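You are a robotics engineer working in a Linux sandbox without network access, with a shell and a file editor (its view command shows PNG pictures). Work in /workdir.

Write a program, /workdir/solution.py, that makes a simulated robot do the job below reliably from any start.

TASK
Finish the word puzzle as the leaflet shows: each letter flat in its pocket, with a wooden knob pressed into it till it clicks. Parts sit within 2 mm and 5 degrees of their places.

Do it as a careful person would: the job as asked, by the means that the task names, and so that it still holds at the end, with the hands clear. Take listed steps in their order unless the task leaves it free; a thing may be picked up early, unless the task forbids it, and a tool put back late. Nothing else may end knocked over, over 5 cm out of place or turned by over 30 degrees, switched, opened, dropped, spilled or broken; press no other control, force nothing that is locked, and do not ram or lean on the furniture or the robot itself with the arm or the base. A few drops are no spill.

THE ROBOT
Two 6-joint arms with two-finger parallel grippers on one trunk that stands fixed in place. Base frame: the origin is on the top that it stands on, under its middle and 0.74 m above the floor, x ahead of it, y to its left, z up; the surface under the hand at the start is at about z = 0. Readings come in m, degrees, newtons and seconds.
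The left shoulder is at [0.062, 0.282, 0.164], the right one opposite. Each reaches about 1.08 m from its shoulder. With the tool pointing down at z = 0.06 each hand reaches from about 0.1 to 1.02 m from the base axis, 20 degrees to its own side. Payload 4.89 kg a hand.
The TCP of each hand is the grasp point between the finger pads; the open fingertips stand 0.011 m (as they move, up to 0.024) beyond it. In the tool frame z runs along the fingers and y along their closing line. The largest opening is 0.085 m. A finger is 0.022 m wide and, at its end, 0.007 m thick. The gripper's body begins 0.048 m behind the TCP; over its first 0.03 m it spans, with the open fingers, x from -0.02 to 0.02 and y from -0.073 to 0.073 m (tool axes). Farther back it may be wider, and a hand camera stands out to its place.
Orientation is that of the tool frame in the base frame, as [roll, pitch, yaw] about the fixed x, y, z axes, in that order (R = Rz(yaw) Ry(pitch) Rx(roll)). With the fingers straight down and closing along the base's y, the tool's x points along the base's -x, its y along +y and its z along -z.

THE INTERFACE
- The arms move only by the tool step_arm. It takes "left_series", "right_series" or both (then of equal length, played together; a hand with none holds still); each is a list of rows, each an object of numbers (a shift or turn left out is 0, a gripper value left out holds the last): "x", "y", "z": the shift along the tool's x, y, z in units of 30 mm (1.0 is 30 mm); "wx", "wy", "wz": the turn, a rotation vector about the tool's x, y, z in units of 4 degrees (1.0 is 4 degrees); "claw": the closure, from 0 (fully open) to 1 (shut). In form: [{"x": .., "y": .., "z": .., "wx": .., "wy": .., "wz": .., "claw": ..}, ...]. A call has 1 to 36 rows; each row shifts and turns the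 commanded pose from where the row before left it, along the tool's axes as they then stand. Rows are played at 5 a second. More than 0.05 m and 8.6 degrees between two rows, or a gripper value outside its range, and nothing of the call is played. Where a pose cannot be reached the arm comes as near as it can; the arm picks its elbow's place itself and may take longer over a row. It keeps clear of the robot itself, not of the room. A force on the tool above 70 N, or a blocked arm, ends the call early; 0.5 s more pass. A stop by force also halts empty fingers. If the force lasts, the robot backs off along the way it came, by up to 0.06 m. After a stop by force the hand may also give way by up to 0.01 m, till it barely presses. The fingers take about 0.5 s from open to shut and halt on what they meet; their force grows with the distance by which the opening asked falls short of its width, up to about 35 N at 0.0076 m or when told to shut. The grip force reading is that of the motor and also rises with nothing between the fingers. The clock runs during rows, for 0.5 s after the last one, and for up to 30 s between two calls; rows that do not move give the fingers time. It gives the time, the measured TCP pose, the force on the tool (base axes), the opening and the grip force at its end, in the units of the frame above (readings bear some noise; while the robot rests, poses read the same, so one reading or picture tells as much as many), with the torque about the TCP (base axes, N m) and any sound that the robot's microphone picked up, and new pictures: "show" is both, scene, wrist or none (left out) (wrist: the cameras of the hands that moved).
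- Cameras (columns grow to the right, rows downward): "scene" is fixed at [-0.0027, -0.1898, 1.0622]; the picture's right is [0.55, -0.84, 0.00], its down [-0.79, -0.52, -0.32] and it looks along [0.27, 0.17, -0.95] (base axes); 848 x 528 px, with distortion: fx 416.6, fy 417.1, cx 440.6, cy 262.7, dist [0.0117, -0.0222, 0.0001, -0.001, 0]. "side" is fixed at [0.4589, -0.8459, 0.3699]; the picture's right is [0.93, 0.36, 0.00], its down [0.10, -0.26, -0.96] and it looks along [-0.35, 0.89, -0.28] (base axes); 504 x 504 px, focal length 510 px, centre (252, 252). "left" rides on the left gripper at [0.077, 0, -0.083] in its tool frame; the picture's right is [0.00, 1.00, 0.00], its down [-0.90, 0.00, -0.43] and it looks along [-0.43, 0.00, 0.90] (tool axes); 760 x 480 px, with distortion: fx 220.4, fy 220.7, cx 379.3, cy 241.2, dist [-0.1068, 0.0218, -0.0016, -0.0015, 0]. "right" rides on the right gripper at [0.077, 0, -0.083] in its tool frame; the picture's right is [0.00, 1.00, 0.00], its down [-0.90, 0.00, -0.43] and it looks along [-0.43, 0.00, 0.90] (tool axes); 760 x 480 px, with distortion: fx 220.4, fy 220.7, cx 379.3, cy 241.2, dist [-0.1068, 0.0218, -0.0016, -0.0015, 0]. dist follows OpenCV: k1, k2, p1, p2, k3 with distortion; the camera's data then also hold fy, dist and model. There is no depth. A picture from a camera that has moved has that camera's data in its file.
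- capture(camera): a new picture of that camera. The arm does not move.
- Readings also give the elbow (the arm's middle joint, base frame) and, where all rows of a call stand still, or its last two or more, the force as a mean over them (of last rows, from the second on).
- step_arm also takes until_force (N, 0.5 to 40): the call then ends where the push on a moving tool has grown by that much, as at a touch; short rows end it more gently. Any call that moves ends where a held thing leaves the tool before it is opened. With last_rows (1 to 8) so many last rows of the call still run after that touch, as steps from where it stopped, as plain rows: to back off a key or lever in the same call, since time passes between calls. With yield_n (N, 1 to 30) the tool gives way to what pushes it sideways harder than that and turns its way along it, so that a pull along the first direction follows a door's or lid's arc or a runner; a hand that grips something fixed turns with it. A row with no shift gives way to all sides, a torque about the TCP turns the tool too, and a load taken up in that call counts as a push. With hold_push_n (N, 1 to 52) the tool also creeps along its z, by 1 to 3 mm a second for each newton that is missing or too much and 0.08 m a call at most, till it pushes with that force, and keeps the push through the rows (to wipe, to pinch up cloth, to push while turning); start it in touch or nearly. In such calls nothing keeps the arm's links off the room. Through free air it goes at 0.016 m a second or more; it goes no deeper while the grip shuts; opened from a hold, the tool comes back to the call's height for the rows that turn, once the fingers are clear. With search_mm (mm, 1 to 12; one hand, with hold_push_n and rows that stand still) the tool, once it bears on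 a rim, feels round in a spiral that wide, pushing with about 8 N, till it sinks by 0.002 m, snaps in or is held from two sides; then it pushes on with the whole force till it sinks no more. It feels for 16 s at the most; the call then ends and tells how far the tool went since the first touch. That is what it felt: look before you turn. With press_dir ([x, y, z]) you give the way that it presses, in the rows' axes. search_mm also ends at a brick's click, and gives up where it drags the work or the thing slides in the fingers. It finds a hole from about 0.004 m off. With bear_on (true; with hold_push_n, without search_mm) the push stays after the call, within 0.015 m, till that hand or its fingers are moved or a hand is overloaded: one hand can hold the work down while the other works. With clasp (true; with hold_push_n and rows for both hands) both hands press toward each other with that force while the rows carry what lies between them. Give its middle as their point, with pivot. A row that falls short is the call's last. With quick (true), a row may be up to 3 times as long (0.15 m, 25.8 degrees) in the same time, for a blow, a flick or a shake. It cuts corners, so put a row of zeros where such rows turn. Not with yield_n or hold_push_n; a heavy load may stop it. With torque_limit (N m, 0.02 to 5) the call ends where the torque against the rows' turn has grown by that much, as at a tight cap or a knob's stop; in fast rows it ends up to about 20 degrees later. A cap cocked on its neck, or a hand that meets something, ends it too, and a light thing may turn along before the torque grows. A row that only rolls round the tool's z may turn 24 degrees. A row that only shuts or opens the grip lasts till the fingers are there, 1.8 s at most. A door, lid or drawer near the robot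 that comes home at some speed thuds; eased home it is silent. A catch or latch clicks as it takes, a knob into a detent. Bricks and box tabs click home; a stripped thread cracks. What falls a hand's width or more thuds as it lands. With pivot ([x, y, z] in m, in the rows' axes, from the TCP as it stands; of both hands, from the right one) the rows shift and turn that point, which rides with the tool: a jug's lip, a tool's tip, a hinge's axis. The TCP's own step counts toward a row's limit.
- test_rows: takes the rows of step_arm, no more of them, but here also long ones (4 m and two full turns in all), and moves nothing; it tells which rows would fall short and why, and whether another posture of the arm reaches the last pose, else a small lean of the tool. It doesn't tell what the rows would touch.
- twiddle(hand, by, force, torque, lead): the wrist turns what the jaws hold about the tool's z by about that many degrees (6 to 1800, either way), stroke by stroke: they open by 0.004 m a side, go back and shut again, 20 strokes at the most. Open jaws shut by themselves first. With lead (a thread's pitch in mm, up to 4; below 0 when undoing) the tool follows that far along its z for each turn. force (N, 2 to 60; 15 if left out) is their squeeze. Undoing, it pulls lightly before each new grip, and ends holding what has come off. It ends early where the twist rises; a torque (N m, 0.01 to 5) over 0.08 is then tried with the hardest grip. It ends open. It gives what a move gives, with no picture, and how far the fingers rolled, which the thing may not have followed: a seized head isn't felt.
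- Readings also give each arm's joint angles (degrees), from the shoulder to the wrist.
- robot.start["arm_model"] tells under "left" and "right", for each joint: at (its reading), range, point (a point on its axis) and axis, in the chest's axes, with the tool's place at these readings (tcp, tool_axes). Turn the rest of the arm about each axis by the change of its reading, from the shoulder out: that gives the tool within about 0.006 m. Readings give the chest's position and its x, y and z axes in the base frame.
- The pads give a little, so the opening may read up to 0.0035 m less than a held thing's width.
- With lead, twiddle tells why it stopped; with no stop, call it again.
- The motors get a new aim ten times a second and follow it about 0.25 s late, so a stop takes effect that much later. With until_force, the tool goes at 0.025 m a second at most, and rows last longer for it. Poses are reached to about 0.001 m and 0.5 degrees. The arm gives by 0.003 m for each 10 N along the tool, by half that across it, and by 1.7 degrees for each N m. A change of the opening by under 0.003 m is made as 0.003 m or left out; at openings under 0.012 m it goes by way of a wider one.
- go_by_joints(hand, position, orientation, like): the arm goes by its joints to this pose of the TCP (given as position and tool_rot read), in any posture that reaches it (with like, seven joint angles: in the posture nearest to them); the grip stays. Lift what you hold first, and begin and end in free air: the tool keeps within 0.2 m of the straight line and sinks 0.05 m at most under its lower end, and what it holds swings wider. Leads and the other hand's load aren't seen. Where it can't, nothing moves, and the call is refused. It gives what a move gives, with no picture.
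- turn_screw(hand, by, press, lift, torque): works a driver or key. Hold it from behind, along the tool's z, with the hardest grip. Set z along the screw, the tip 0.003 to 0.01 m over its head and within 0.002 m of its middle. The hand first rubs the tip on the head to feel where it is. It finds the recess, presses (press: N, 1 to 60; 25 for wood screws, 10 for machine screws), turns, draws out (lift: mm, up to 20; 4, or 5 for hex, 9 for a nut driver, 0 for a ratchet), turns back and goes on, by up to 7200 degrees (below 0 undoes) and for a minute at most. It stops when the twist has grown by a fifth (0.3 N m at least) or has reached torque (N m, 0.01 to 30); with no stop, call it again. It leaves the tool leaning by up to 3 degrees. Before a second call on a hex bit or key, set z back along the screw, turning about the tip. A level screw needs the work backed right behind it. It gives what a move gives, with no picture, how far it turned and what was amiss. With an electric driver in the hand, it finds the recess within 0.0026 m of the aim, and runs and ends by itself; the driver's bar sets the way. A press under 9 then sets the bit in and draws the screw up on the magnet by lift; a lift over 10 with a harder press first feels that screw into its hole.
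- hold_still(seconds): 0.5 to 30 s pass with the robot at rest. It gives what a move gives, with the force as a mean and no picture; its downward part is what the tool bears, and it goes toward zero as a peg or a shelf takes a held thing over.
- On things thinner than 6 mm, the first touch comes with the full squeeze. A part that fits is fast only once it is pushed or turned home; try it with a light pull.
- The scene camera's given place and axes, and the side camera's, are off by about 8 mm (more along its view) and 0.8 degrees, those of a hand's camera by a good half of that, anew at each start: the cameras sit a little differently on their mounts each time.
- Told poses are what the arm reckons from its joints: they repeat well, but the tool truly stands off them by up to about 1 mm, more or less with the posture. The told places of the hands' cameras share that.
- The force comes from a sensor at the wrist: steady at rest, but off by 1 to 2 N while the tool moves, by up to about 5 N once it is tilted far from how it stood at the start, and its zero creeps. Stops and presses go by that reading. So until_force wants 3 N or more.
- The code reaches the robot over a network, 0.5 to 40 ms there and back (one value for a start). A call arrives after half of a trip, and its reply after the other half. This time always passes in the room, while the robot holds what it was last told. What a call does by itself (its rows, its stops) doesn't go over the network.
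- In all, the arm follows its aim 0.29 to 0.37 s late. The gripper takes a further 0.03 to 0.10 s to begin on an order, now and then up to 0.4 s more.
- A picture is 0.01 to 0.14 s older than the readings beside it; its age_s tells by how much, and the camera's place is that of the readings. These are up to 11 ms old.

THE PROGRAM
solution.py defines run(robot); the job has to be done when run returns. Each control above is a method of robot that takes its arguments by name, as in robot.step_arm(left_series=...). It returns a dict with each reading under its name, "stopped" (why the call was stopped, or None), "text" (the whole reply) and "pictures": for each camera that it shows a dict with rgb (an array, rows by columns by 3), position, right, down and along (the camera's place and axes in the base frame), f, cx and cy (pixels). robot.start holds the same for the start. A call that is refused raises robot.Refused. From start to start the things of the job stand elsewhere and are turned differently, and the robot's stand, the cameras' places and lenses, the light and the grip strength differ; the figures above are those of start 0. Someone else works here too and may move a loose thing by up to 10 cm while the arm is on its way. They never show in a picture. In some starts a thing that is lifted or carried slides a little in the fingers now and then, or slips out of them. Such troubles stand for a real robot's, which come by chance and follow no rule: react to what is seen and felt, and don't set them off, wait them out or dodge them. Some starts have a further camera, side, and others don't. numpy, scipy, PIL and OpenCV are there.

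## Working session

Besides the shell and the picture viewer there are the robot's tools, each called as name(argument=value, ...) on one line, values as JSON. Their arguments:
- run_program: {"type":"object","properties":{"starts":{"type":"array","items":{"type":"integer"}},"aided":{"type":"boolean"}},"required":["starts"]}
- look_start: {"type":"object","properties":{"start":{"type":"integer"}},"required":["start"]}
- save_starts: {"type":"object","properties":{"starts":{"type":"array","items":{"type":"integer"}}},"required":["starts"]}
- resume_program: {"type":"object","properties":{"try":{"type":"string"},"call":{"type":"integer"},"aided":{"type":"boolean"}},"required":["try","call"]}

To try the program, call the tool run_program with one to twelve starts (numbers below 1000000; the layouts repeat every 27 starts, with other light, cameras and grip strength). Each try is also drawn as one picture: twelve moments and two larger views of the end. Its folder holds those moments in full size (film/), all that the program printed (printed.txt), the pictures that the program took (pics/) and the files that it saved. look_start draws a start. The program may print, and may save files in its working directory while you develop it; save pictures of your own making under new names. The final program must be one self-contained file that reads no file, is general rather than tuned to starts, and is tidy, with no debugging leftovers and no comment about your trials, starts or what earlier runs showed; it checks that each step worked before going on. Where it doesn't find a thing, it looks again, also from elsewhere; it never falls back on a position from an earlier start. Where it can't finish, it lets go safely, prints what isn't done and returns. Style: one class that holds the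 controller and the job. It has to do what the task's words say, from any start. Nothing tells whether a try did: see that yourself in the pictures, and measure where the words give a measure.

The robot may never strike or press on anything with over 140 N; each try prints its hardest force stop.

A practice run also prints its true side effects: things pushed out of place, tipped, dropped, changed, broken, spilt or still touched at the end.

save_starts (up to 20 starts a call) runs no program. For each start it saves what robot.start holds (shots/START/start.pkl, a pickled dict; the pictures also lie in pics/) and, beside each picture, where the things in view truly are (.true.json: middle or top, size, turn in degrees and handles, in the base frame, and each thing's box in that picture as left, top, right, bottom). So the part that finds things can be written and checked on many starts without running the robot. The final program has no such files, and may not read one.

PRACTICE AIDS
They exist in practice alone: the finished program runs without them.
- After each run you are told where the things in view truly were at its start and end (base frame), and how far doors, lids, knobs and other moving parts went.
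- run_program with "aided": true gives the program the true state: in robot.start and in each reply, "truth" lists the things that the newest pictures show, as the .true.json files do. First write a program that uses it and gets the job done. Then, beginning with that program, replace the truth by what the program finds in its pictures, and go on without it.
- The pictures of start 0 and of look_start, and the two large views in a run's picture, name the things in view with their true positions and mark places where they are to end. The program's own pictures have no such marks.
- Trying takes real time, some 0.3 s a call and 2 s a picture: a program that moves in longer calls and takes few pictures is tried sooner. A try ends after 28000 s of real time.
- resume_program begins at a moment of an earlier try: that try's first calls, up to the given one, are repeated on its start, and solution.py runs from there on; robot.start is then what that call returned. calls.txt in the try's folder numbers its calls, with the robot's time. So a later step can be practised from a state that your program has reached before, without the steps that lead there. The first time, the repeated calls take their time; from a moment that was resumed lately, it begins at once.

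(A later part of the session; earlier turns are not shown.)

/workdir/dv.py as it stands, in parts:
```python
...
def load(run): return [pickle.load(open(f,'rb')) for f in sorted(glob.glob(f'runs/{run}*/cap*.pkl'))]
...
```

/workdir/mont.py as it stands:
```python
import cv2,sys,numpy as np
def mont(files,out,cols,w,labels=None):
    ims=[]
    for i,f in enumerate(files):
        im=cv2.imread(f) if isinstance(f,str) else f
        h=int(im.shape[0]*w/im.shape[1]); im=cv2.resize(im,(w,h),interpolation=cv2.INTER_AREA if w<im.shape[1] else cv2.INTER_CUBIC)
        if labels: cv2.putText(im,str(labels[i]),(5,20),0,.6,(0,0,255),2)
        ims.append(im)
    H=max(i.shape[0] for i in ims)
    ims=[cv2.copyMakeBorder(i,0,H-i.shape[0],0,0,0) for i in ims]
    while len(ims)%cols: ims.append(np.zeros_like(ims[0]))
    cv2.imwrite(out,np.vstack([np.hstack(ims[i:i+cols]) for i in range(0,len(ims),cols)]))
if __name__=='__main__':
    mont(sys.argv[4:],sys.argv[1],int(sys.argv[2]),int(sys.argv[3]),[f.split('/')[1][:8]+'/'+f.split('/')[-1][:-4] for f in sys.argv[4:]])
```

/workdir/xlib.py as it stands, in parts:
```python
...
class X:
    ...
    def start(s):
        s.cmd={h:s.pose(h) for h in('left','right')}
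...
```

View /workdir/v/a.png

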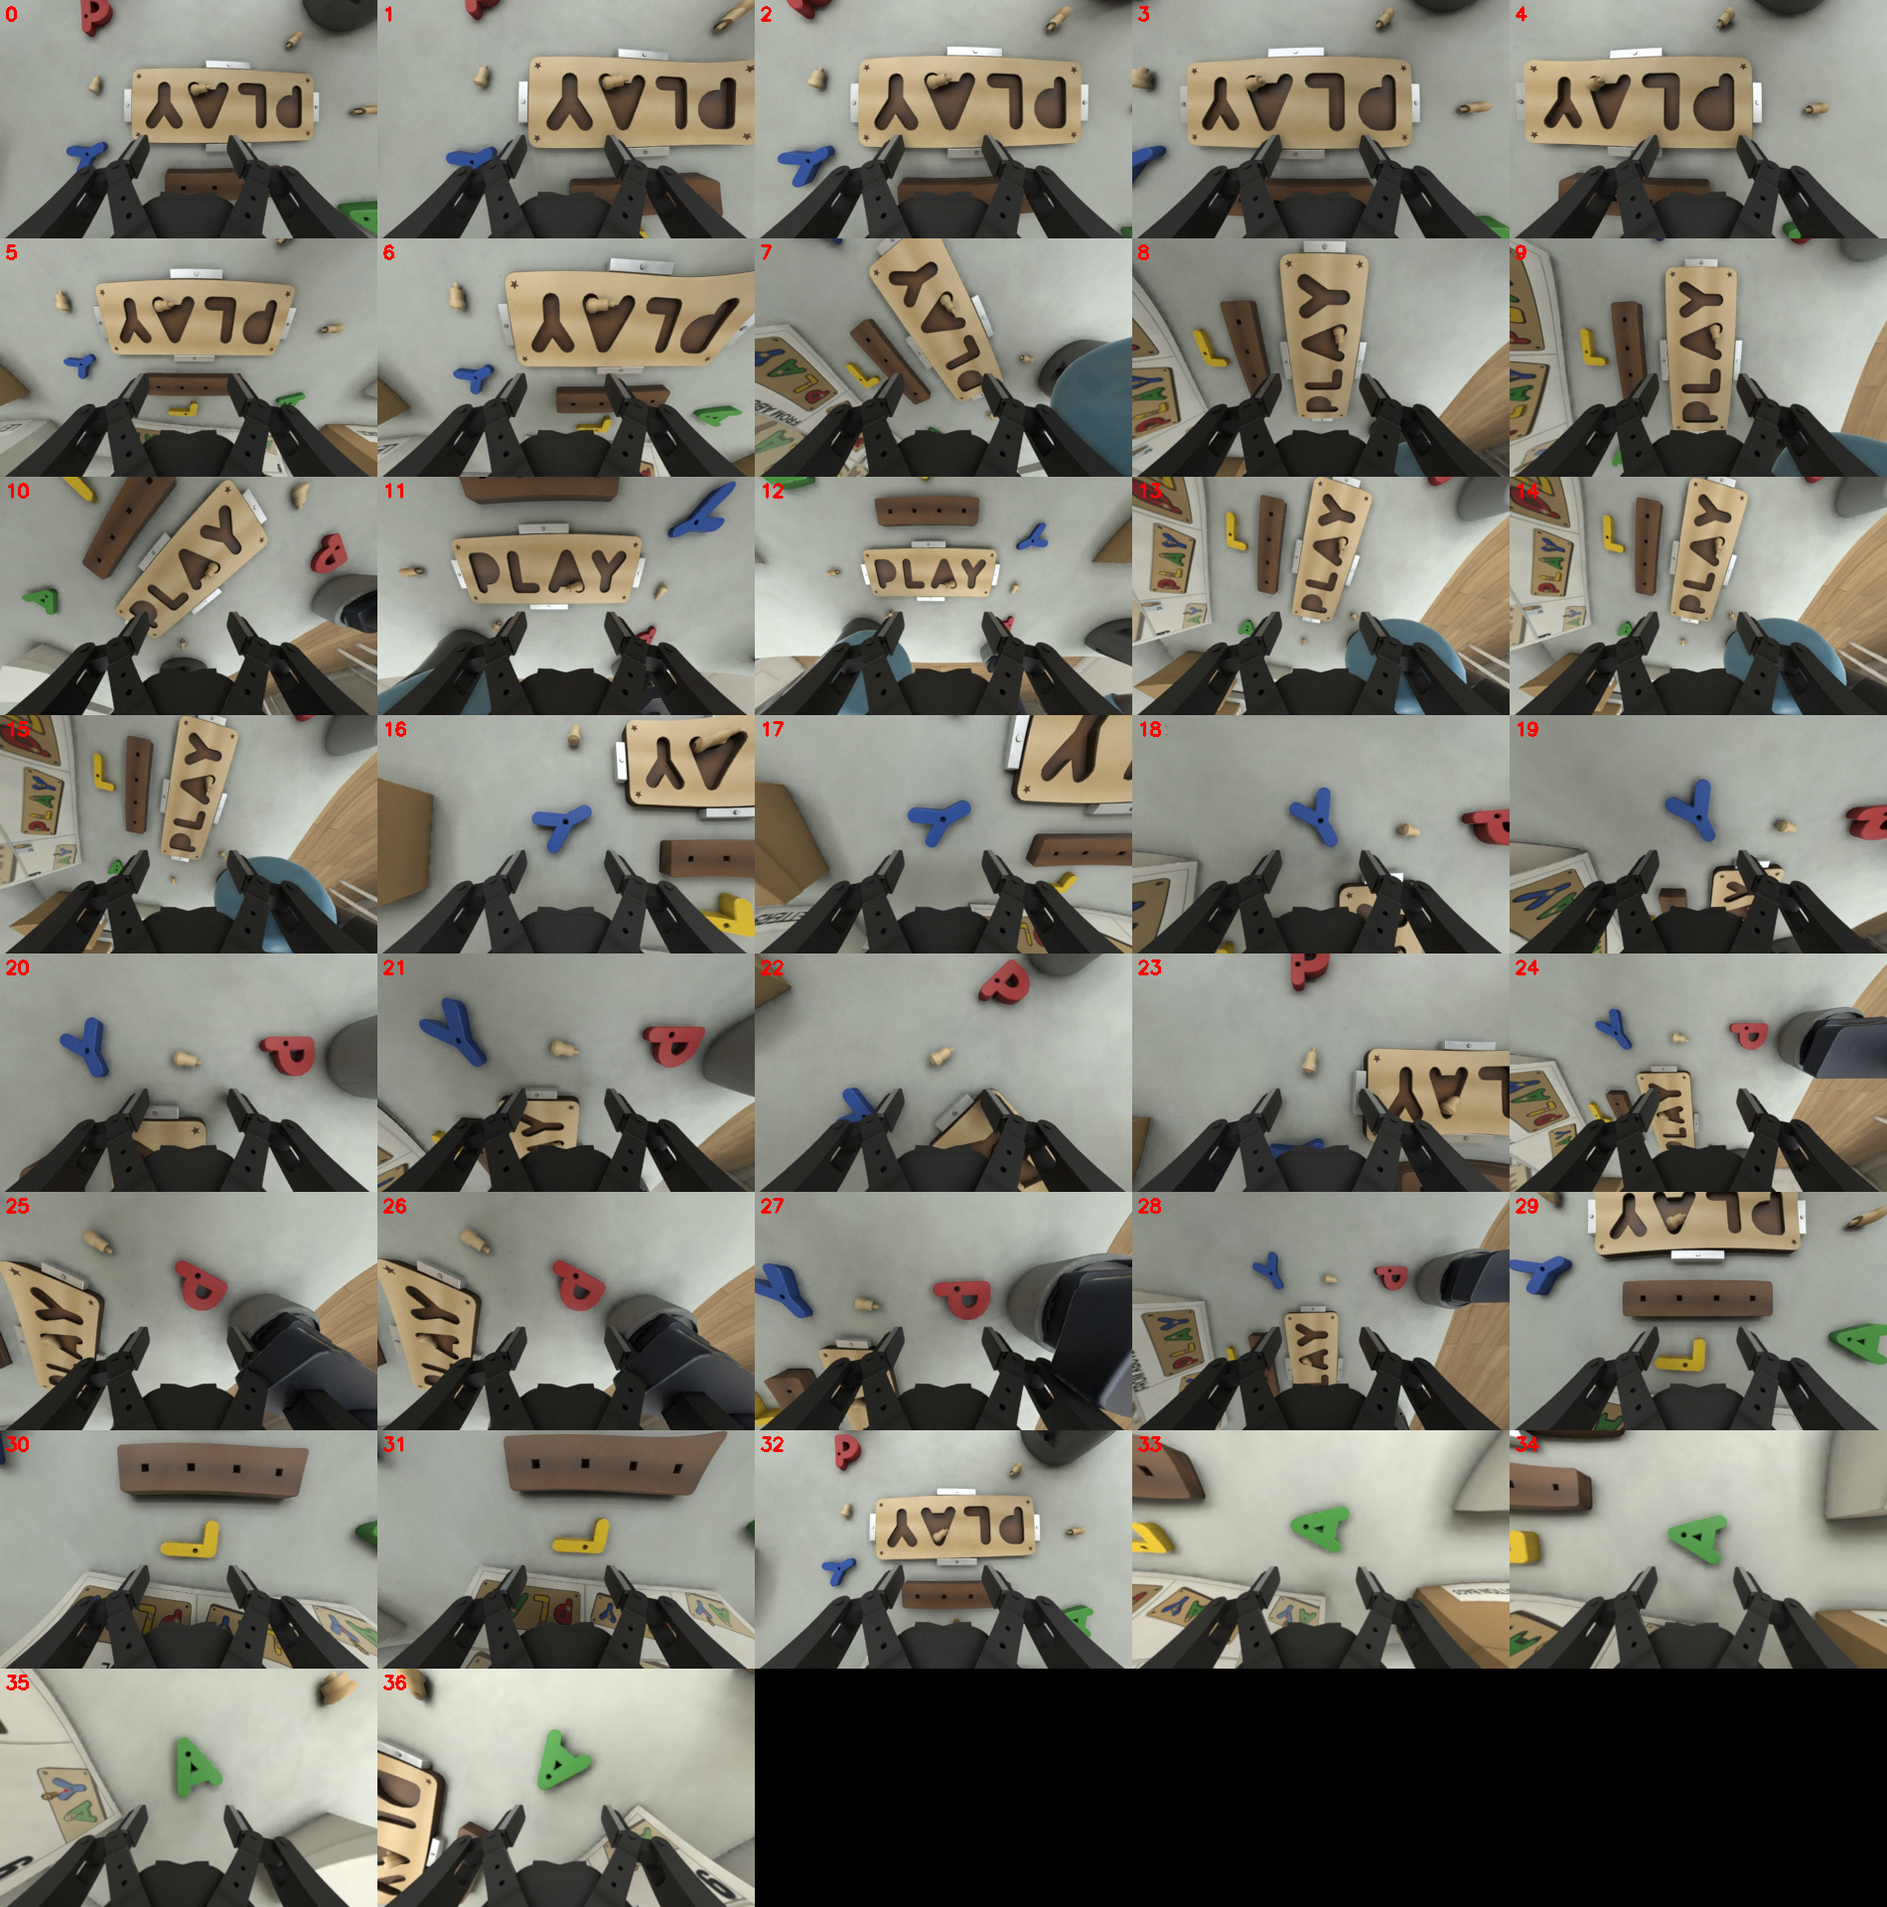

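```bash
cd /workdir && cat runs/005_start1/solution.py && cat runs/009_start1/solution.py && cat runs/009_start1/printed.txt | cut -c1-250 && cat runs/005_start1/calls.txt | head -20
```

```text
import numpy as np, cv2, pickle
from scipy.spatial.transform import Rotation as Rot
def rpy(r): return Rot.from_euler('xyz',r,degrees=True).as_matrix()
def Rz(a): return Rot.from_euler('z',a,degrees=True).as_matrix()
def Ry(a): return Rot.from_euler('y',a,degrees=True).as_matrix()
def Rx(a): return Rot.from_euler('x',a,degrees=True).as_matrix()
DOWN=np.diag([-1.,1,-1])
def down(yaw=0,tilt=0): return Rz(yaw)@DOWN@Ry(tilt)
class X:
    def __init__(s,robot):
        s.r=robot; s.st=dict(robot.start); s.n=0
    def up(s,o):
        s.st.update(o); return o
    def pose(s,h): return np.array(s.st[h+'_position']),rpy(s.st[h+'_tool_rot'])
    def rows(s,h,p,R,step=.03,ang=6,claw=None):
        p0,R0=s.pose(h); p=np.array(p,float)
        rv=Rot.from_matrix(R0.T@R).as_rotvec()
        n=max(1,int(np.ceil(max(np.linalg.norm(p-p0)/step,np.degrees(np.linalg.norm(rv))/ang))))
        rows=[];Rc=R0
        for i in range(n):
            d=Rc.T@(p-p0)/n/.03; w=np.degrees(rv)/n/4
            rows.append(dict(x=d[0],y=d[1],z=d[2],wx=w[0],wy=w[1],wz=w[2]))
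            if claw is not None: rows[-1]['claw']=claw
            Rc=Rc@Rot.from_rotvec(rv/n).as_matrix()
        return rows
    def go(s,h,p,R=None,step=.03,ang=6,claw=None,**k):
        if R is None: R=s.pose(h)[1]
        rows=s.rows(h,p,R,step,ang,claw)
        for i in range(0,len(rows),36):
            o=s.up(s.r.step_arm(**{h+'_series':rows[i:i+36]},**k))
            if o['stopped']: print('STOP',o['stopped']); break
        q,Q=s.pose(h)
        print(h,'->',np.round(p,4),'err mm',np.round((q-p)*1e3,1),'deg',round(np.degrees(Rot.from_matrix(Q.T@R).magnitude()),2),'F',o[h+'_wrist_force'],'q',o[h+'_joint angles'],'t',o['time_s'])
        return o
    def claw(s,h,c,n=1):
        o=s.up(s.r.step_arm(**{h+'_series':[{'claw':c}]*n})); print('claw',c,o[h+'_opening'],o[h+'_grip_force'],o['stopped']); return o
    def cap(s,c,name=None):
        o=s.r.capture(camera=c); p=o['pictures'][c]
        p['tool']={h:(s.st[h+'_position'],s.st[h+'_tool_rot'],s.st[h+'_opening']) for h in('left','right')}
        pickle.dump(p,open(f'cap_{s.n:03d}_{name or c}.pkl','wb')); s.n+=1
        return o
    def campose(s,campos,R):
        return np.array(campos)-R@np.array([.077,0,-.083])
def run(robot):
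    x=X(robot)
    h='right'
    x.go(h,[.36,.05,.30])
    def view(c,yaw,tilt):
        R=down(yaw,tilt); x.go(h,x.campose(c,R),R); x.go(h,x.campose(c,R),R); x.cap(h)
    for yaw,tilt,c in [(0,25,[.28,.15,.17]),(0,25,[.28,.11,.14]),(0,25,[.28,.17,.14]),(0,25,[.28,.24,.14]),(0,25,[.28,.29,.14]),(0,0,[.24,.2,.18]),(0,0,[.24,.13,.14]),
        (60,0,[.25,.16,.19]),(90,0,[.27,.12,.17]),(90,25,[.27,.2,.2]),(135,0,[.3,.16,.19]),(180,0,[.31,.18,.18]),(180,0,[.33,.18,.25]),(90,0,[.27,.18,.25]),(0,0,[.24,.18,.25]),(-70,0,[.26,.22,.18]),
        (0,25,[.35,-.01,.135]),(0,0,[.30,-.01,.125]),(90,25,[.342,0,.135]),(90,0,[.342,-.05,.125]),
        (90,25,[.23,0.01,.125]),(90,0,[.23,-.03,.12]),(45,25,[.24,0.01,.125]),(0,25,[.24,0.01,.125]),
        (90,0,[.2,-.03,.2]),(120,0,[.135,-.03,.13]),(150,10,[.135,-.01,.135]),(90,10,[.135,-.03,.135]),(90,10,[.25,.0,.22]),
        (0,25,[.395,.21,.15]),(0,10,[.43,.186,.135]),(0,0,[.41,.17,.135]),(0,25,[.3,.186,.2])]:
        view(c,yaw,tilt)
    x.go(h,[.35,-.1,.25],down())
    h='left'
    for yaw,tilt,c in [(0,0,[.41,.444,.135]),(0,20,[.445,.444,.135]),(60,10,[.445,.43,.135]),(-60,10,[.445,.46,.135])]:
        view(c,yaw,tilt)
import numpy as np, cv2, pickle
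from scipy.spatial.transform import Rotation as Rot
def rpy(r): return Rot.from_euler('xyz',r,degrees=True).as_matrix()
def Rz(a): return Rot.from_euler('z',a,degrees=True).as_matrix()
def Ry(a): return Rot.from_euler('y',a,degrees=True).as_matrix()
def Rx(a): return Rot.from_euler('x',a,degrees=True).as_matrix()
DOWN=np.diag([-1.,1,-1])
def down(yaw=0,tilt=0): return Rz(yaw)@DOWN@Ry(tilt)
class X:
    def __init__(s,robot):
        s.r=robot; s.st=dict(robot.start); s.n=0
    def up(s,o):
        s.st.update(o); return o
    def pose(s,h): return np.array(s.st[h+'_position']),rpy(s.st[h+'_tool_rot'])
    def rows(s,h,p,R,step=.03,ang=6,claw=None):
        p0,R0=s.pose(h); p=np.array(p,float)
        rv=Rot.from_matrix(R0.T@R).as_rotvec()
        n=max(1,int(np.ceil(max(np.linalg.norm(p-p0)/step,np.degrees(np.linalg.norm(rv))/ang))))
        rows=[];Rc=R0
        for i in range(n):
            d=Rc.T@(p-p0)/n/.03; w=np.degrees(rv)/n/4
            rows.append(dict(x=d[0],y=d[1],z=d[2],wx=w[0],wy=w[1],wz=w[2]))
            if claw is not None: rows[-1]['claw']=claw
            Rc=Rc@Rot.from_rotvec(rv/n).as_matrix()
        return rows
    def go(s,h,p,R=None,step=.03,ang=6,claw=None,**k):
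        if R is None: R=s.pose(h)[1]
        rows=s.rows(h,p,R,step,ang,claw)
        for i in range(0,len(rows),36):
            o=s.up(s.r.step_arm(**{h+'_series':rows[i:i+36]},**k))
            if o['stopped']: print('STOP',o['stopped']); break
        q,Q=s.pose(h)
        print(h,'->',np.round(p,4),'err mm',np.round((q-p)*1e3,1),'deg',round(np.degrees(Rot.from_matrix(Q.T@R).magnitude()),2),'F',o[h+'_wrist_force'],'q',o[h+'_joint angles'],'t',o['time_s'])
        return o
    def claw(s,h,c,n=1):
        o=s.up(s.r.step_arm(**{h+'_series':[{'claw':c}]*n})); print('claw',c,o[h+'_opening'],o[h+'_grip_force'],o['stopped']); return o
    def cap(s,c,name=None):
        o=s.r.capture(camera=c); p=o['pictures'][c]
        p['tool']={h:(s.st[h+'_position'],s.st[h+'_tool_rot'],s.st[h+'_opening']) for h in('left','right')}
        pickle.dump(p,open(f'cap_{s.n:03d}_{name or c}.pkl','wb')); s.n+=1
        return o
    def campose(s,campos,R):
        return np.array(campos)-R@np.array([.077,0,-.083])
    def start(s):
        s.cmd={h:s.pose(h) for h in('left','right')}
    def mv(s,h,p,R=None,step=.03,ang=6,claw=None,still=0,**k):
        p0,R0=s.cmd[h]; R=R0 if R is None else R; p=np.array(p,float)
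        old=s.pose; s.pose=lambda h:(p0,R0); rows=s.rows(h,p,R,step,ang,claw)+[{}]*still; s.pose=old
        for i in range(0,len(rows),36):
            o=s.up(s.r.step_arm(**{h+'_series':rows[i:i+36]},**k))
            if o['stopped']: break
        q,Q=s.pose(h); s.cmd[h]=(p,R)
        if o['stopped']:
            u=(p-p0)/np.linalg.norm(p-p0); s.cmd[h]=(p0+u*((q-p0)@u),R)
        s.say(h,o,'err',np.round((q-p)*1e3,1))
        return o
    def say(s,h,o,*a):
        ex={k:v for k,v in o.items() if not k.startswith(('left','right','chest')) and k not in('text','truth','pictures','time_s','stopped') and not k.startswith('stopped')}
        print(h,o[h+'_position'],o[h+'_tool_rot'],*a,'F',o[h+'_wrist_force'],'T',o[h+'_torque'],'w',o[h+'_opening'],o[h+'_grip_force'],(o['stopped'] or '')[:60],ex or '')
    def tr(s,name,near):
        t=[t for t in s.r.capture(camera='scene')['truth'] if t['name']==name]
        t=min(t,key=lambda t:np.linalg.norm(np.array(t['centre'][:2])-near[:2])); print('   TRUE',name,t['centre'],t['yaw'],t['tilt'])
def run(robot):
    x=X(robot); x.start(); h='right'
    p,R=x.pose(h); dn=R.T@[0,0,-1]
    p=p+[.0007,0,0]
    fw=np.array([np.cos(np.radians(60)),np.sin(np.radians(60)),0]); sd=np.array([-fw[1],fw[0],0])
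    for d,n in ((fw,'fw'),(sd,'sd')):
      for o in (-3,-2,-1,0,1,2,3):
        q=p+d*o*1e-3; print(n,o,end=' ')
        old=x.say; x.say=lambda *a:None
        x.mv(h,q+[0,0,-.002]); x.say=old; x.mv(h,q+[0,0,-.012],step=.002,until_force=3)
        x.say=lambda *a:None; x.mv(h,q+[0,0,-.002]); x.say=old
    x.mv(h,p); x.mv(h,p+[0,0,-.012],step=.002,until_force=4); x.tr('wooden knob',p)
    o=x.up(robot.step_arm(right_series=[{}]*8,hold_push_n=7,press_dir=list(dn))); x.say(h,o);x.tr('wooden knob',p)
    x.claw(h,.65); x.tr('wooden knob',p); x.start(); x.mv(h,p+[0,0,.05]); x.tr('wooden knob',p)
    t=np.array([.2658,.1151,0]); x.mv(h,t+[0,0,.085],down(60),claw=1); x.cap(h)
    x.mv(h,t+[0,0,.05],step=.002,until_force=4); x.tr('wooden knob',p)
    for f in (6,9,12,15,18,21,25,35):
        o=x.up(robot.step_arm(right_series=[{}]*4,hold_push_n=f)); x.say(h,o,f)
    x.tr('wooden knob',p)
fw -3 right [0.2562, 0.0989, 0.053] [179.7, 31.1, -120.2] err [ 0.  -0.2  8. ] F [-0.5, 0.2, 0.0] T [0.06, -0.1, -0.03] w 0.0144 42.1 stopped in row 3 (right hand): the force on the tool changed 
fw -2 right [0.2566, 0.0998, 0.052] [179.7, 31.1, -120.2] err [-0.1 -0.2  7. ] F [-0.5, 0.3, -0.1] T [0.01, -0.12, -0.03] w 0.0144 42.1 stopped in row 4 (right hand): the force on the tool changed 
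fw -1 right [0.257, 0.1002, 0.0523] [179.7, 31.1, -120.2] err [-0.2 -0.6  7.3] F [-0.9, 0.0, 0.1] T [0.04, -0.14, -0.04] w 0.0144 41.4 stopped in row 4 (right hand): the force on the tool changed 
fw 0 right [0.2571, 0.101, 0.052] [179.7, 31.1, -120.2] err [-0.6 -0.7  7. ] F [-0.7, -0.2, -0.6] T [0.06, -0.13, -0.04] w 0.0144 41.8 stopped in row 4 (right hand): the force on the tool changed 
fw 1 right [0.2581, 0.1018, 0.0521] [179.7, 31.1, -120.2] err [-0.1 -0.8  7.1] F [-0.6, 0.1, -0.4] T [0.04, -0.14, -0.04] w 0.0144 41.3 stopped in row 4 (right hand): the force on the tool changed 
fw 2 right [0.2582, 0.1021, 0.0519] [179.7, 31.1, -120.1] err [-0.5 -1.3  6.9] F [-0.7, -0.5, -0.9] T [0.03, -0.09, -0.04] w 0.0144 41.7 stopped in row 5 (right hand): the force on the tool changed 
fw 3 right [0.2591, 0.1036, 0.0525] [179.7, 31.1, -120.1] err [-0.1 -0.7  7.5] F [-0.7, 0.1, -1.1] T [0.01, -0.11, -0.03] w 0.0144 41.8 stopped in row 5 (right hand): the force on the tool changed 
sd -3 right [0.2597, 0.0999, 0.0519] [179.7, 31.2, -120.2] err [-0.6 -0.3  6.9] F [-0.4, 1.0, 0.1] T [0.03, -0.09, -0.03] w 0.0144 42.2 stopped in row 4 (right hand): the force on the tool changed 
sd -2 right [0.2595, 0.0999, 0.0521] [179.7, 31.1, -120.2] err [ 0.1 -0.8  7.1] F [-0.6, 0.2, -0.9] T [0.04, -0.1, -0.04] w 0.0144 41.6 stopped in row 4 (right hand): the force on the tool changed 
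sd -1 right [0.2587, 0.1004, 0.052] [179.7, 31.2, -120.2] err [ 0.1 -0.8  7. ] F [-0.6, 0.2, 0.2] T [0.04, -0.13, -0.03] w 0.0144 41.9 stopped in row 4 (right hand): the force on the tool changed 
sd 0 right [0.257, 0.101, 0.0517] [179.7, 31.1, -120.1] err [-0.7 -0.7  6.7] F [-0.5, 0.3, -0.1] T [0.01, -0.1, -0.04] w 0.0144 42.3 stopped in row 4 (right hand): the force on the tool changed 
sd 1 right [0.2564, 0.1011, 0.0518] [179.7, 31.1, -120.2] err [-0.4 -1.1  6.8] F [-0.4, 0.3, 0.1] T [0.06, -0.11, -0.04] w 0.0144 41.7 stopped in row 5 (right hand): the force on the tool changed 
sd 2 right [0.256, 0.1012, 0.0519] [179.8, 31.2, -120.1] err [ 0.  -1.5  6.9] F [0.0, 0.0, 0.2] T [0.05, -0.14, -0.04] w 0.0144 41.8 stopped in row 4 (right hand): the force on the tool changed 
sd 3 right [0.2557, 0.1013, 0.0524] [-179.8, 31.2, -120.1] err [ 0.6 -1.9  7.4] F [0.4, -0.2, -0.5] T [0.0, -0.21, -0.1] w 0.0144 42.2 stopped in row 4 (right hand): the force on the tool changed 
right [0.2571, 0.1008, 0.0577] [-179.9, 31.2, -120.1] err [-0.6 -0.9  0.7] F [-0.9, 0.1, -1.1] T [0.06, -0.15, -0.09] w 0.0144 41.6  
right [0.2572, 0.1011, 0.0551] [-179.9, 31.2, -120.1] err [-0.5 -0.6 10.1] F [-1.1, 0.1, -0.7] T [0.03, -0.12, -0.06] w 0.0144 41.7 stopped in row 4 (right hand): the force on the tool changed 
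   TRUE wooden knob [0.265, 0.114, 0.032] -104.0 2
right [0.2568, 0.1003, 0.0512] [-179.9, 31.5, -120.1] F [-1.4, -0.6, 6.8] T [0.08, -0.14, -0.05] w 0.0144 42.0  
   TRUE wooden knob [0.264, 0.113, 0.029] -104.0 2
claw 0.65 0.0304 0.0 None
   TRUE wooden knob [0.264, 0.113, 0.029] -104.0 2
right [0.2584, 0.1019, 0.1045] [-179.8, 31.1, -120.1] err [ 0.7  0.2 -2.5] F [-0.6, 0.2, -0.9] T [0.06, -0.11, -0.07] w 0.0304 0.2  
   TRUE wooden knob [0.264, 0.113, 0.029] -104.0 2
right [0.2665, 0.1159, 0.0823] [179.8, -0.8, -119.9] err [ 0.7  0.8 -2.7] F [0.0, -0.2, 0.2] T [0.02, 0.0, 0.01] w 0.0 30.6  
right [0.2666, 0.116, 0.0674] [179.8, -0.8, -119.9] err [ 0.8  0.9 17.4] F [0.0, 0.2, 0.9] T [0.01, 0.01, 0.02] w 0.0 32.0 stopped in row 10 (right hand): the force on the tool change 
   TRUE wooden knob [0.264, 0.113, 0.029] -104.0 2
right [0.2667, 0.1159, 0.0673] [179.8, -0.7, -119.9] 6 F [-0.4, -0.7, 5.4] T [0.01, 0.02, 0.02] w 0.0 31.7  
right [0.2663, 0.1161, 0.0671] [179.8, -0.7, -119.9] 9 F [0.2, 0.0, 7.7] T [-0.06, 0.06, 0.01] w 0.0 32.0  
right [0.2671, 0.1163, 0.0662] [179.8, -0.7, -119.9] 12 F [-0.3, -0.8, 11.0] T [-0.03, 0.06, 0.02] w 0.0 32.0  
right [0.2671, 0.1163, 0.0651] [179.8, -0.6, -119.9] 15 F [-0.6, -0.9, 14.0] T [-0.08, 0.1, 0.0] w 0.0 31.9  
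right [0.2666, 0.1159, 0.0622] [179.8, -0.6, -119.9] 18 F [-1.0, -1.7, 16.1] T [-0.13, 0.04, 0.01] w 0.0 32.6  {'heard': 'snap'}
right [0.2669, 0.1159, 0.0621] [179.8, -0.6, -119.9] 21 F [-1.8, -2.1, 21.0] T [-0.14, 0.11, 0.01] w 0.0 31.8  
right [0.2669, 0.1162, 0.062] [179.8, -0.6, -119.9] 25 F [-2.1, -3.0, 24.0] T [-0.14, 0.14, 0.0] w 0.0 31.2  
right [0.2672, 0.1167, 0.062] [179.8, -0.6, -119.9] 35 F [-3.4, -5.0, 35.8] T [-0.24, 0.19, 0.01] w 0.0 32.0  
   TRUE wooden knob [0.265, 0.114, 0.024] -104.0 2
1 1.5 s step_arm
2 4.0 s step_arm
3 4.9 s step_arm
4 4.9 s capture
5 6.0 s step_arm
6 6.9 s step_arm
7 6.9 s capture
8 8.2 s step_arm
9 9.1 s step_arm
10 9.1 s capture
11 10.4 s step_arm
12 11.3 s step_arm
13 11.3 s capture
14 12.4 s step_arm
15 13.3 s step_arm
16 13.3 s capture
17 15.0 s step_arm
18 15.8 s step_arm
19 15.9 s capture
20 17.2 s step_arm
```

```bash
cd /workdir && cat > gaps.py <<'E'
import json,glob,pickle,numpy as np
def things(s):
    th={}
    for f in glob.glob(f'shots/{s}/pics/*.true.json'):
        for t in json.load(open(f))['things']:
            th[(t['name'],tuple(t['centre']))]=t
    return list(th.values())
if __name__=='__main__':
  for s in range(28):
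    T=things(s); d=pickle.load(open(f'shots/{s}/start.pkl','rb'))
    o=[]
    for b in T:
        if 'supply' in b['name'] or b['name']=='leaflet':
            a=np.radians(b['yaw']);R=np.array([[np.cos(a),-np.sin(a)],[np.sin(a),np.cos(a)]])
            g=min((np.linalg.norm(np.maximum(np.abs((np.array(p['centre'][:2])-b['centre'][:2])@R)-np.array(b['size'][:2])/2,0)),p['name'][:3]) for p in T if 'letter' in p['name'] or p['name']=='wooden knob')
            o.append(f"{b['name'][:5]}({b['centre'][0]:.2f},{b['centre'][1]:.2f})h{b['size'][2]*1e3:.0f}:{g[0]*1e3:.0f}{g[1]}")
    print(s,np.round(d['left_position'],2),np.round(d['right_position'],2),d['left_tool_rot'][2],d['right_tool_rot'][2],' '.join(o))
E
python gaps.py; python - <<'E'
import glob
from mont import mont
mont([f'shots/{s}/pics/000_right.png' if glob.glob(f'shots/{s}/pics/000_right.png') else glob.glob(f'shots/{s}/pics/*right.png')[0] for s in range(0,40,2)],'v/a.png',5,380,list(range(0,40,2)))
E
```

```text
0 [0.65 0.29 0.29] [ 0.56 -0.27  0.32] -180.0 179.9 leafl(0.56,0.13)h265:87blu white(0.56,-0.47)h100:196woo brown(0.57,0.58)h100:205gre brown(0.31,-0.44)h55:87woo
1 [0.4  0.51 0.34] [0.47 0.05 0.29] -180.0 -180.0 leafl(0.63,0.23)h265:68yel white(0.35,0.71)h55:165woo brown(0.62,0.73)h100:210gre brown(0.36,-0.29)h55:183blu
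2 [0.61 0.38 0.31] [ 0.56 -0.06  0.29] 179.9 179.9 leafl(0.57,0.09)h265:69woo brown(0.57,0.58)h100:263gre
3 [0.5  0.46 0.31] [ 0.61 -0.1   0.28] 179.9 179.9 leafl(0.58,0.01)h265:83woo brown(0.57,0.58)h100:298gre white(0.30,0.56)h55:182gre white(0.56,-0.47)h100:231blu
4 [0.55 0.42 0.32] [ 0.56 -0.01  0.31] 179.9 -180.0 leafl(0.66,0.11)h265:103blu brown(0.62,0.63)h100:188woo white(0.35,0.61)h55:107yel
5 [0.47 0.58 0.26] [0.38 0.06 0.3 ] -180.0 -180.0 brown(0.52,0.63)h100:206gre leafl(0.55,0.09)h265:80yel white(0.25,0.61)h55:110gre
6 [0.63 0.48 0.29] [ 0.47 -0.08  0.34] 180.0 180.0 brown(0.62,0.63)h100:321gre leafl(0.63,0.09)h265:102blu white(0.35,0.61)h55:139yel
7 [0.46 0.33 0.31] [ 0.56 -0.04  0.32] -180.0 180.0 leafl(0.53,0.11)h265:62red brown(0.52,0.58)h100:241gre white(0.25,0.56)h55:209gre
8 [0.46 0.54 0.24] [0.47 0.02 0.24] -180.0 180.0 leafl(0.63,0.08)h265:108blu white(0.35,0.66)h55:161yel brown(0.62,0.68)h100:208yel brown(0.36,-0.34)h55:177red
9 [0.57 0.29 0.24] [ 0.57 -0.28  0.28] -180.0 180.0 leafl(0.56,0.13)h265:72gre white(0.56,-0.47)h100:174woo brown(0.57,0.58)h100:261gre brown(0.31,-0.44)h55:77woo white(0.30,0.56)h55:175yel
10 [0.45 0.64 0.24] [0.47 0.01 0.25] 179.9 179.9 white(0.35,0.71)h55:56yel brown(0.62,0.73)h100:245woo leafl(0.66,0.28)h265:86gre brown(0.36,-0.29)h55:201blu white(0.61,-0.32)h100:240blu
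11 [0.42 0.52 0.28] [0.47 0.05 0.25] 179.9 179.8 leafl(0.56,0.09)h265:161woo white(0.30,0.61)h55:259woo brown(0.57,0.63)h100:355woo
12 [0.53 0.61 0.27] [ 0.56 -0.02  0.32] -179.5 -180.0 brown(0.57,0.58)h100:267yel leafl(0.55,0.08)h265:75woo white(0.30,0.56)h55:188yel
13 [0.48 0.42 0.26] [ 0.56 -0.05  0.28] 180.0 -180.0 leafl(0.59,0.22)h265:79gre brown(0.57,0.68)h100:307woo white(0.30,0.66)h55:275woo white(0.56,-0.37)h100:270woo
14 [0.54 0.44 0.3 ] [ 0.55 -0.13  0.32] 180.0 180.0 leafl(0.53,0.21)h265:85woo brown(0.52,0.68)h100:269gre white(0.51,-0.37)h100:211woo
15 [0.52 0.5  0.27] [ 0.56 -0.02  0.3 ] 179.9 180.0 brown(0.62,0.63)h100:235woo leafl(0.65,0.12)h265:66yel white(0.35,0.61)h55:165gre
16 [0.32 0.79 0.31] [0.47 0.03 0.28] 179.9 179.9 leafl(0.62,0.16)h265:51woo white(0.35,0.71)h55:115woo brown(0.62,0.73)h100:194woo brown(0.36,-0.29)h55:125blu white(0.61,-0.32)h100:347woo
17 [0.52 0.52 0.26] [0.47 0.05 0.29] -179.9 180.0 leafl(0.63,-0.01)h265:93yel brown(0.62,0.63)h100:214woo white(0.35,0.61)h55:115gre
18 [0.49 0.57 0.25] [0.47 0.04 0.28] 180.0 179.9 brown(0.62,0.68)h100:246gre white(0.35,0.66)h55:204yel leafl(0.67,0.12)h265:80gre
19 [0.54 0.35 0.27] [ 0.55 -0.1   0.24] -180.0 -180.0 leafl(0.63,0.18)h265:27woo brown(0.62,0.63)h100:249gre white(0.61,-0.42)h100:208woo white(0.35,0.61)h55:128yel brown(0.36,-0.39)h55:131woo
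20 [0.48 0.53 0.33] [0.39 0.02 0.33] -180.0 180.0 brown(0.57,0.58)h100:264gre leafl(0.60,0.05)h265:71red white(0.30,0.56)h55:157gre
21 [0.51 0.53 0.32] [0.39 0.05 0.3 ] 180.0 179.9 brown(0.62,0.63)h100:318woo leafl(0.61,0.16)h265:77woo white(0.35,0.61)h55:169gre
22 [0.62 0.2  0.26] [ 0.5  -0.25  0.33] -180.0 -180.0 leafl(0.54,0.16)h265:52woo white(0.56,-0.47)h100:187blu brown(0.31,-0.44)h55:110blu brown(0.57,0.58)h100:270yel
23 [0.55 0.45 0.27] [ 0.56 -0.02  0.33] 180.0 -179.9 brown(0.57,0.58)h100:241woo leafl(0.59,0.11)h265:76woo white(0.30,0.56)h55:115gre
24 [0.46 0.46 0.28] [ 0.47 -0.    0.28] -179.9 179.9 leafl(0.55,0.09)h265:133gre brown(0.52,0.58)h100:289gre white(0.25,0.56)h55:206woo
25 [0.57 0.43 0.25] [ 0.64 -0.14  0.26] -180.0 179.9 brown(0.62,0.63)h100:286woo leafl(0.63,0.14)h265:64woo white(0.61,-0.42)h100:304woo white(0.35,0.61)h55:173gre brown(0.36,-0.39)h55:183blu
26 [0.58 0.34 0.33] [ 0.55 -0.09  0.26] 180.0 180.0 leafl(0.58,0.01)h265:69blu brown(0.57,0.58)h100:270gre white(0.56,-0.47)h100:173woo
27 [0.67 0.37 0.25] [ 0.6  -0.2   0.31] 179.9 180.0 brown(0.57,0.58)h100:205gre leafl(0.56,0.13)h265:87blu white(0.56,-0.47)h100:196woo
```

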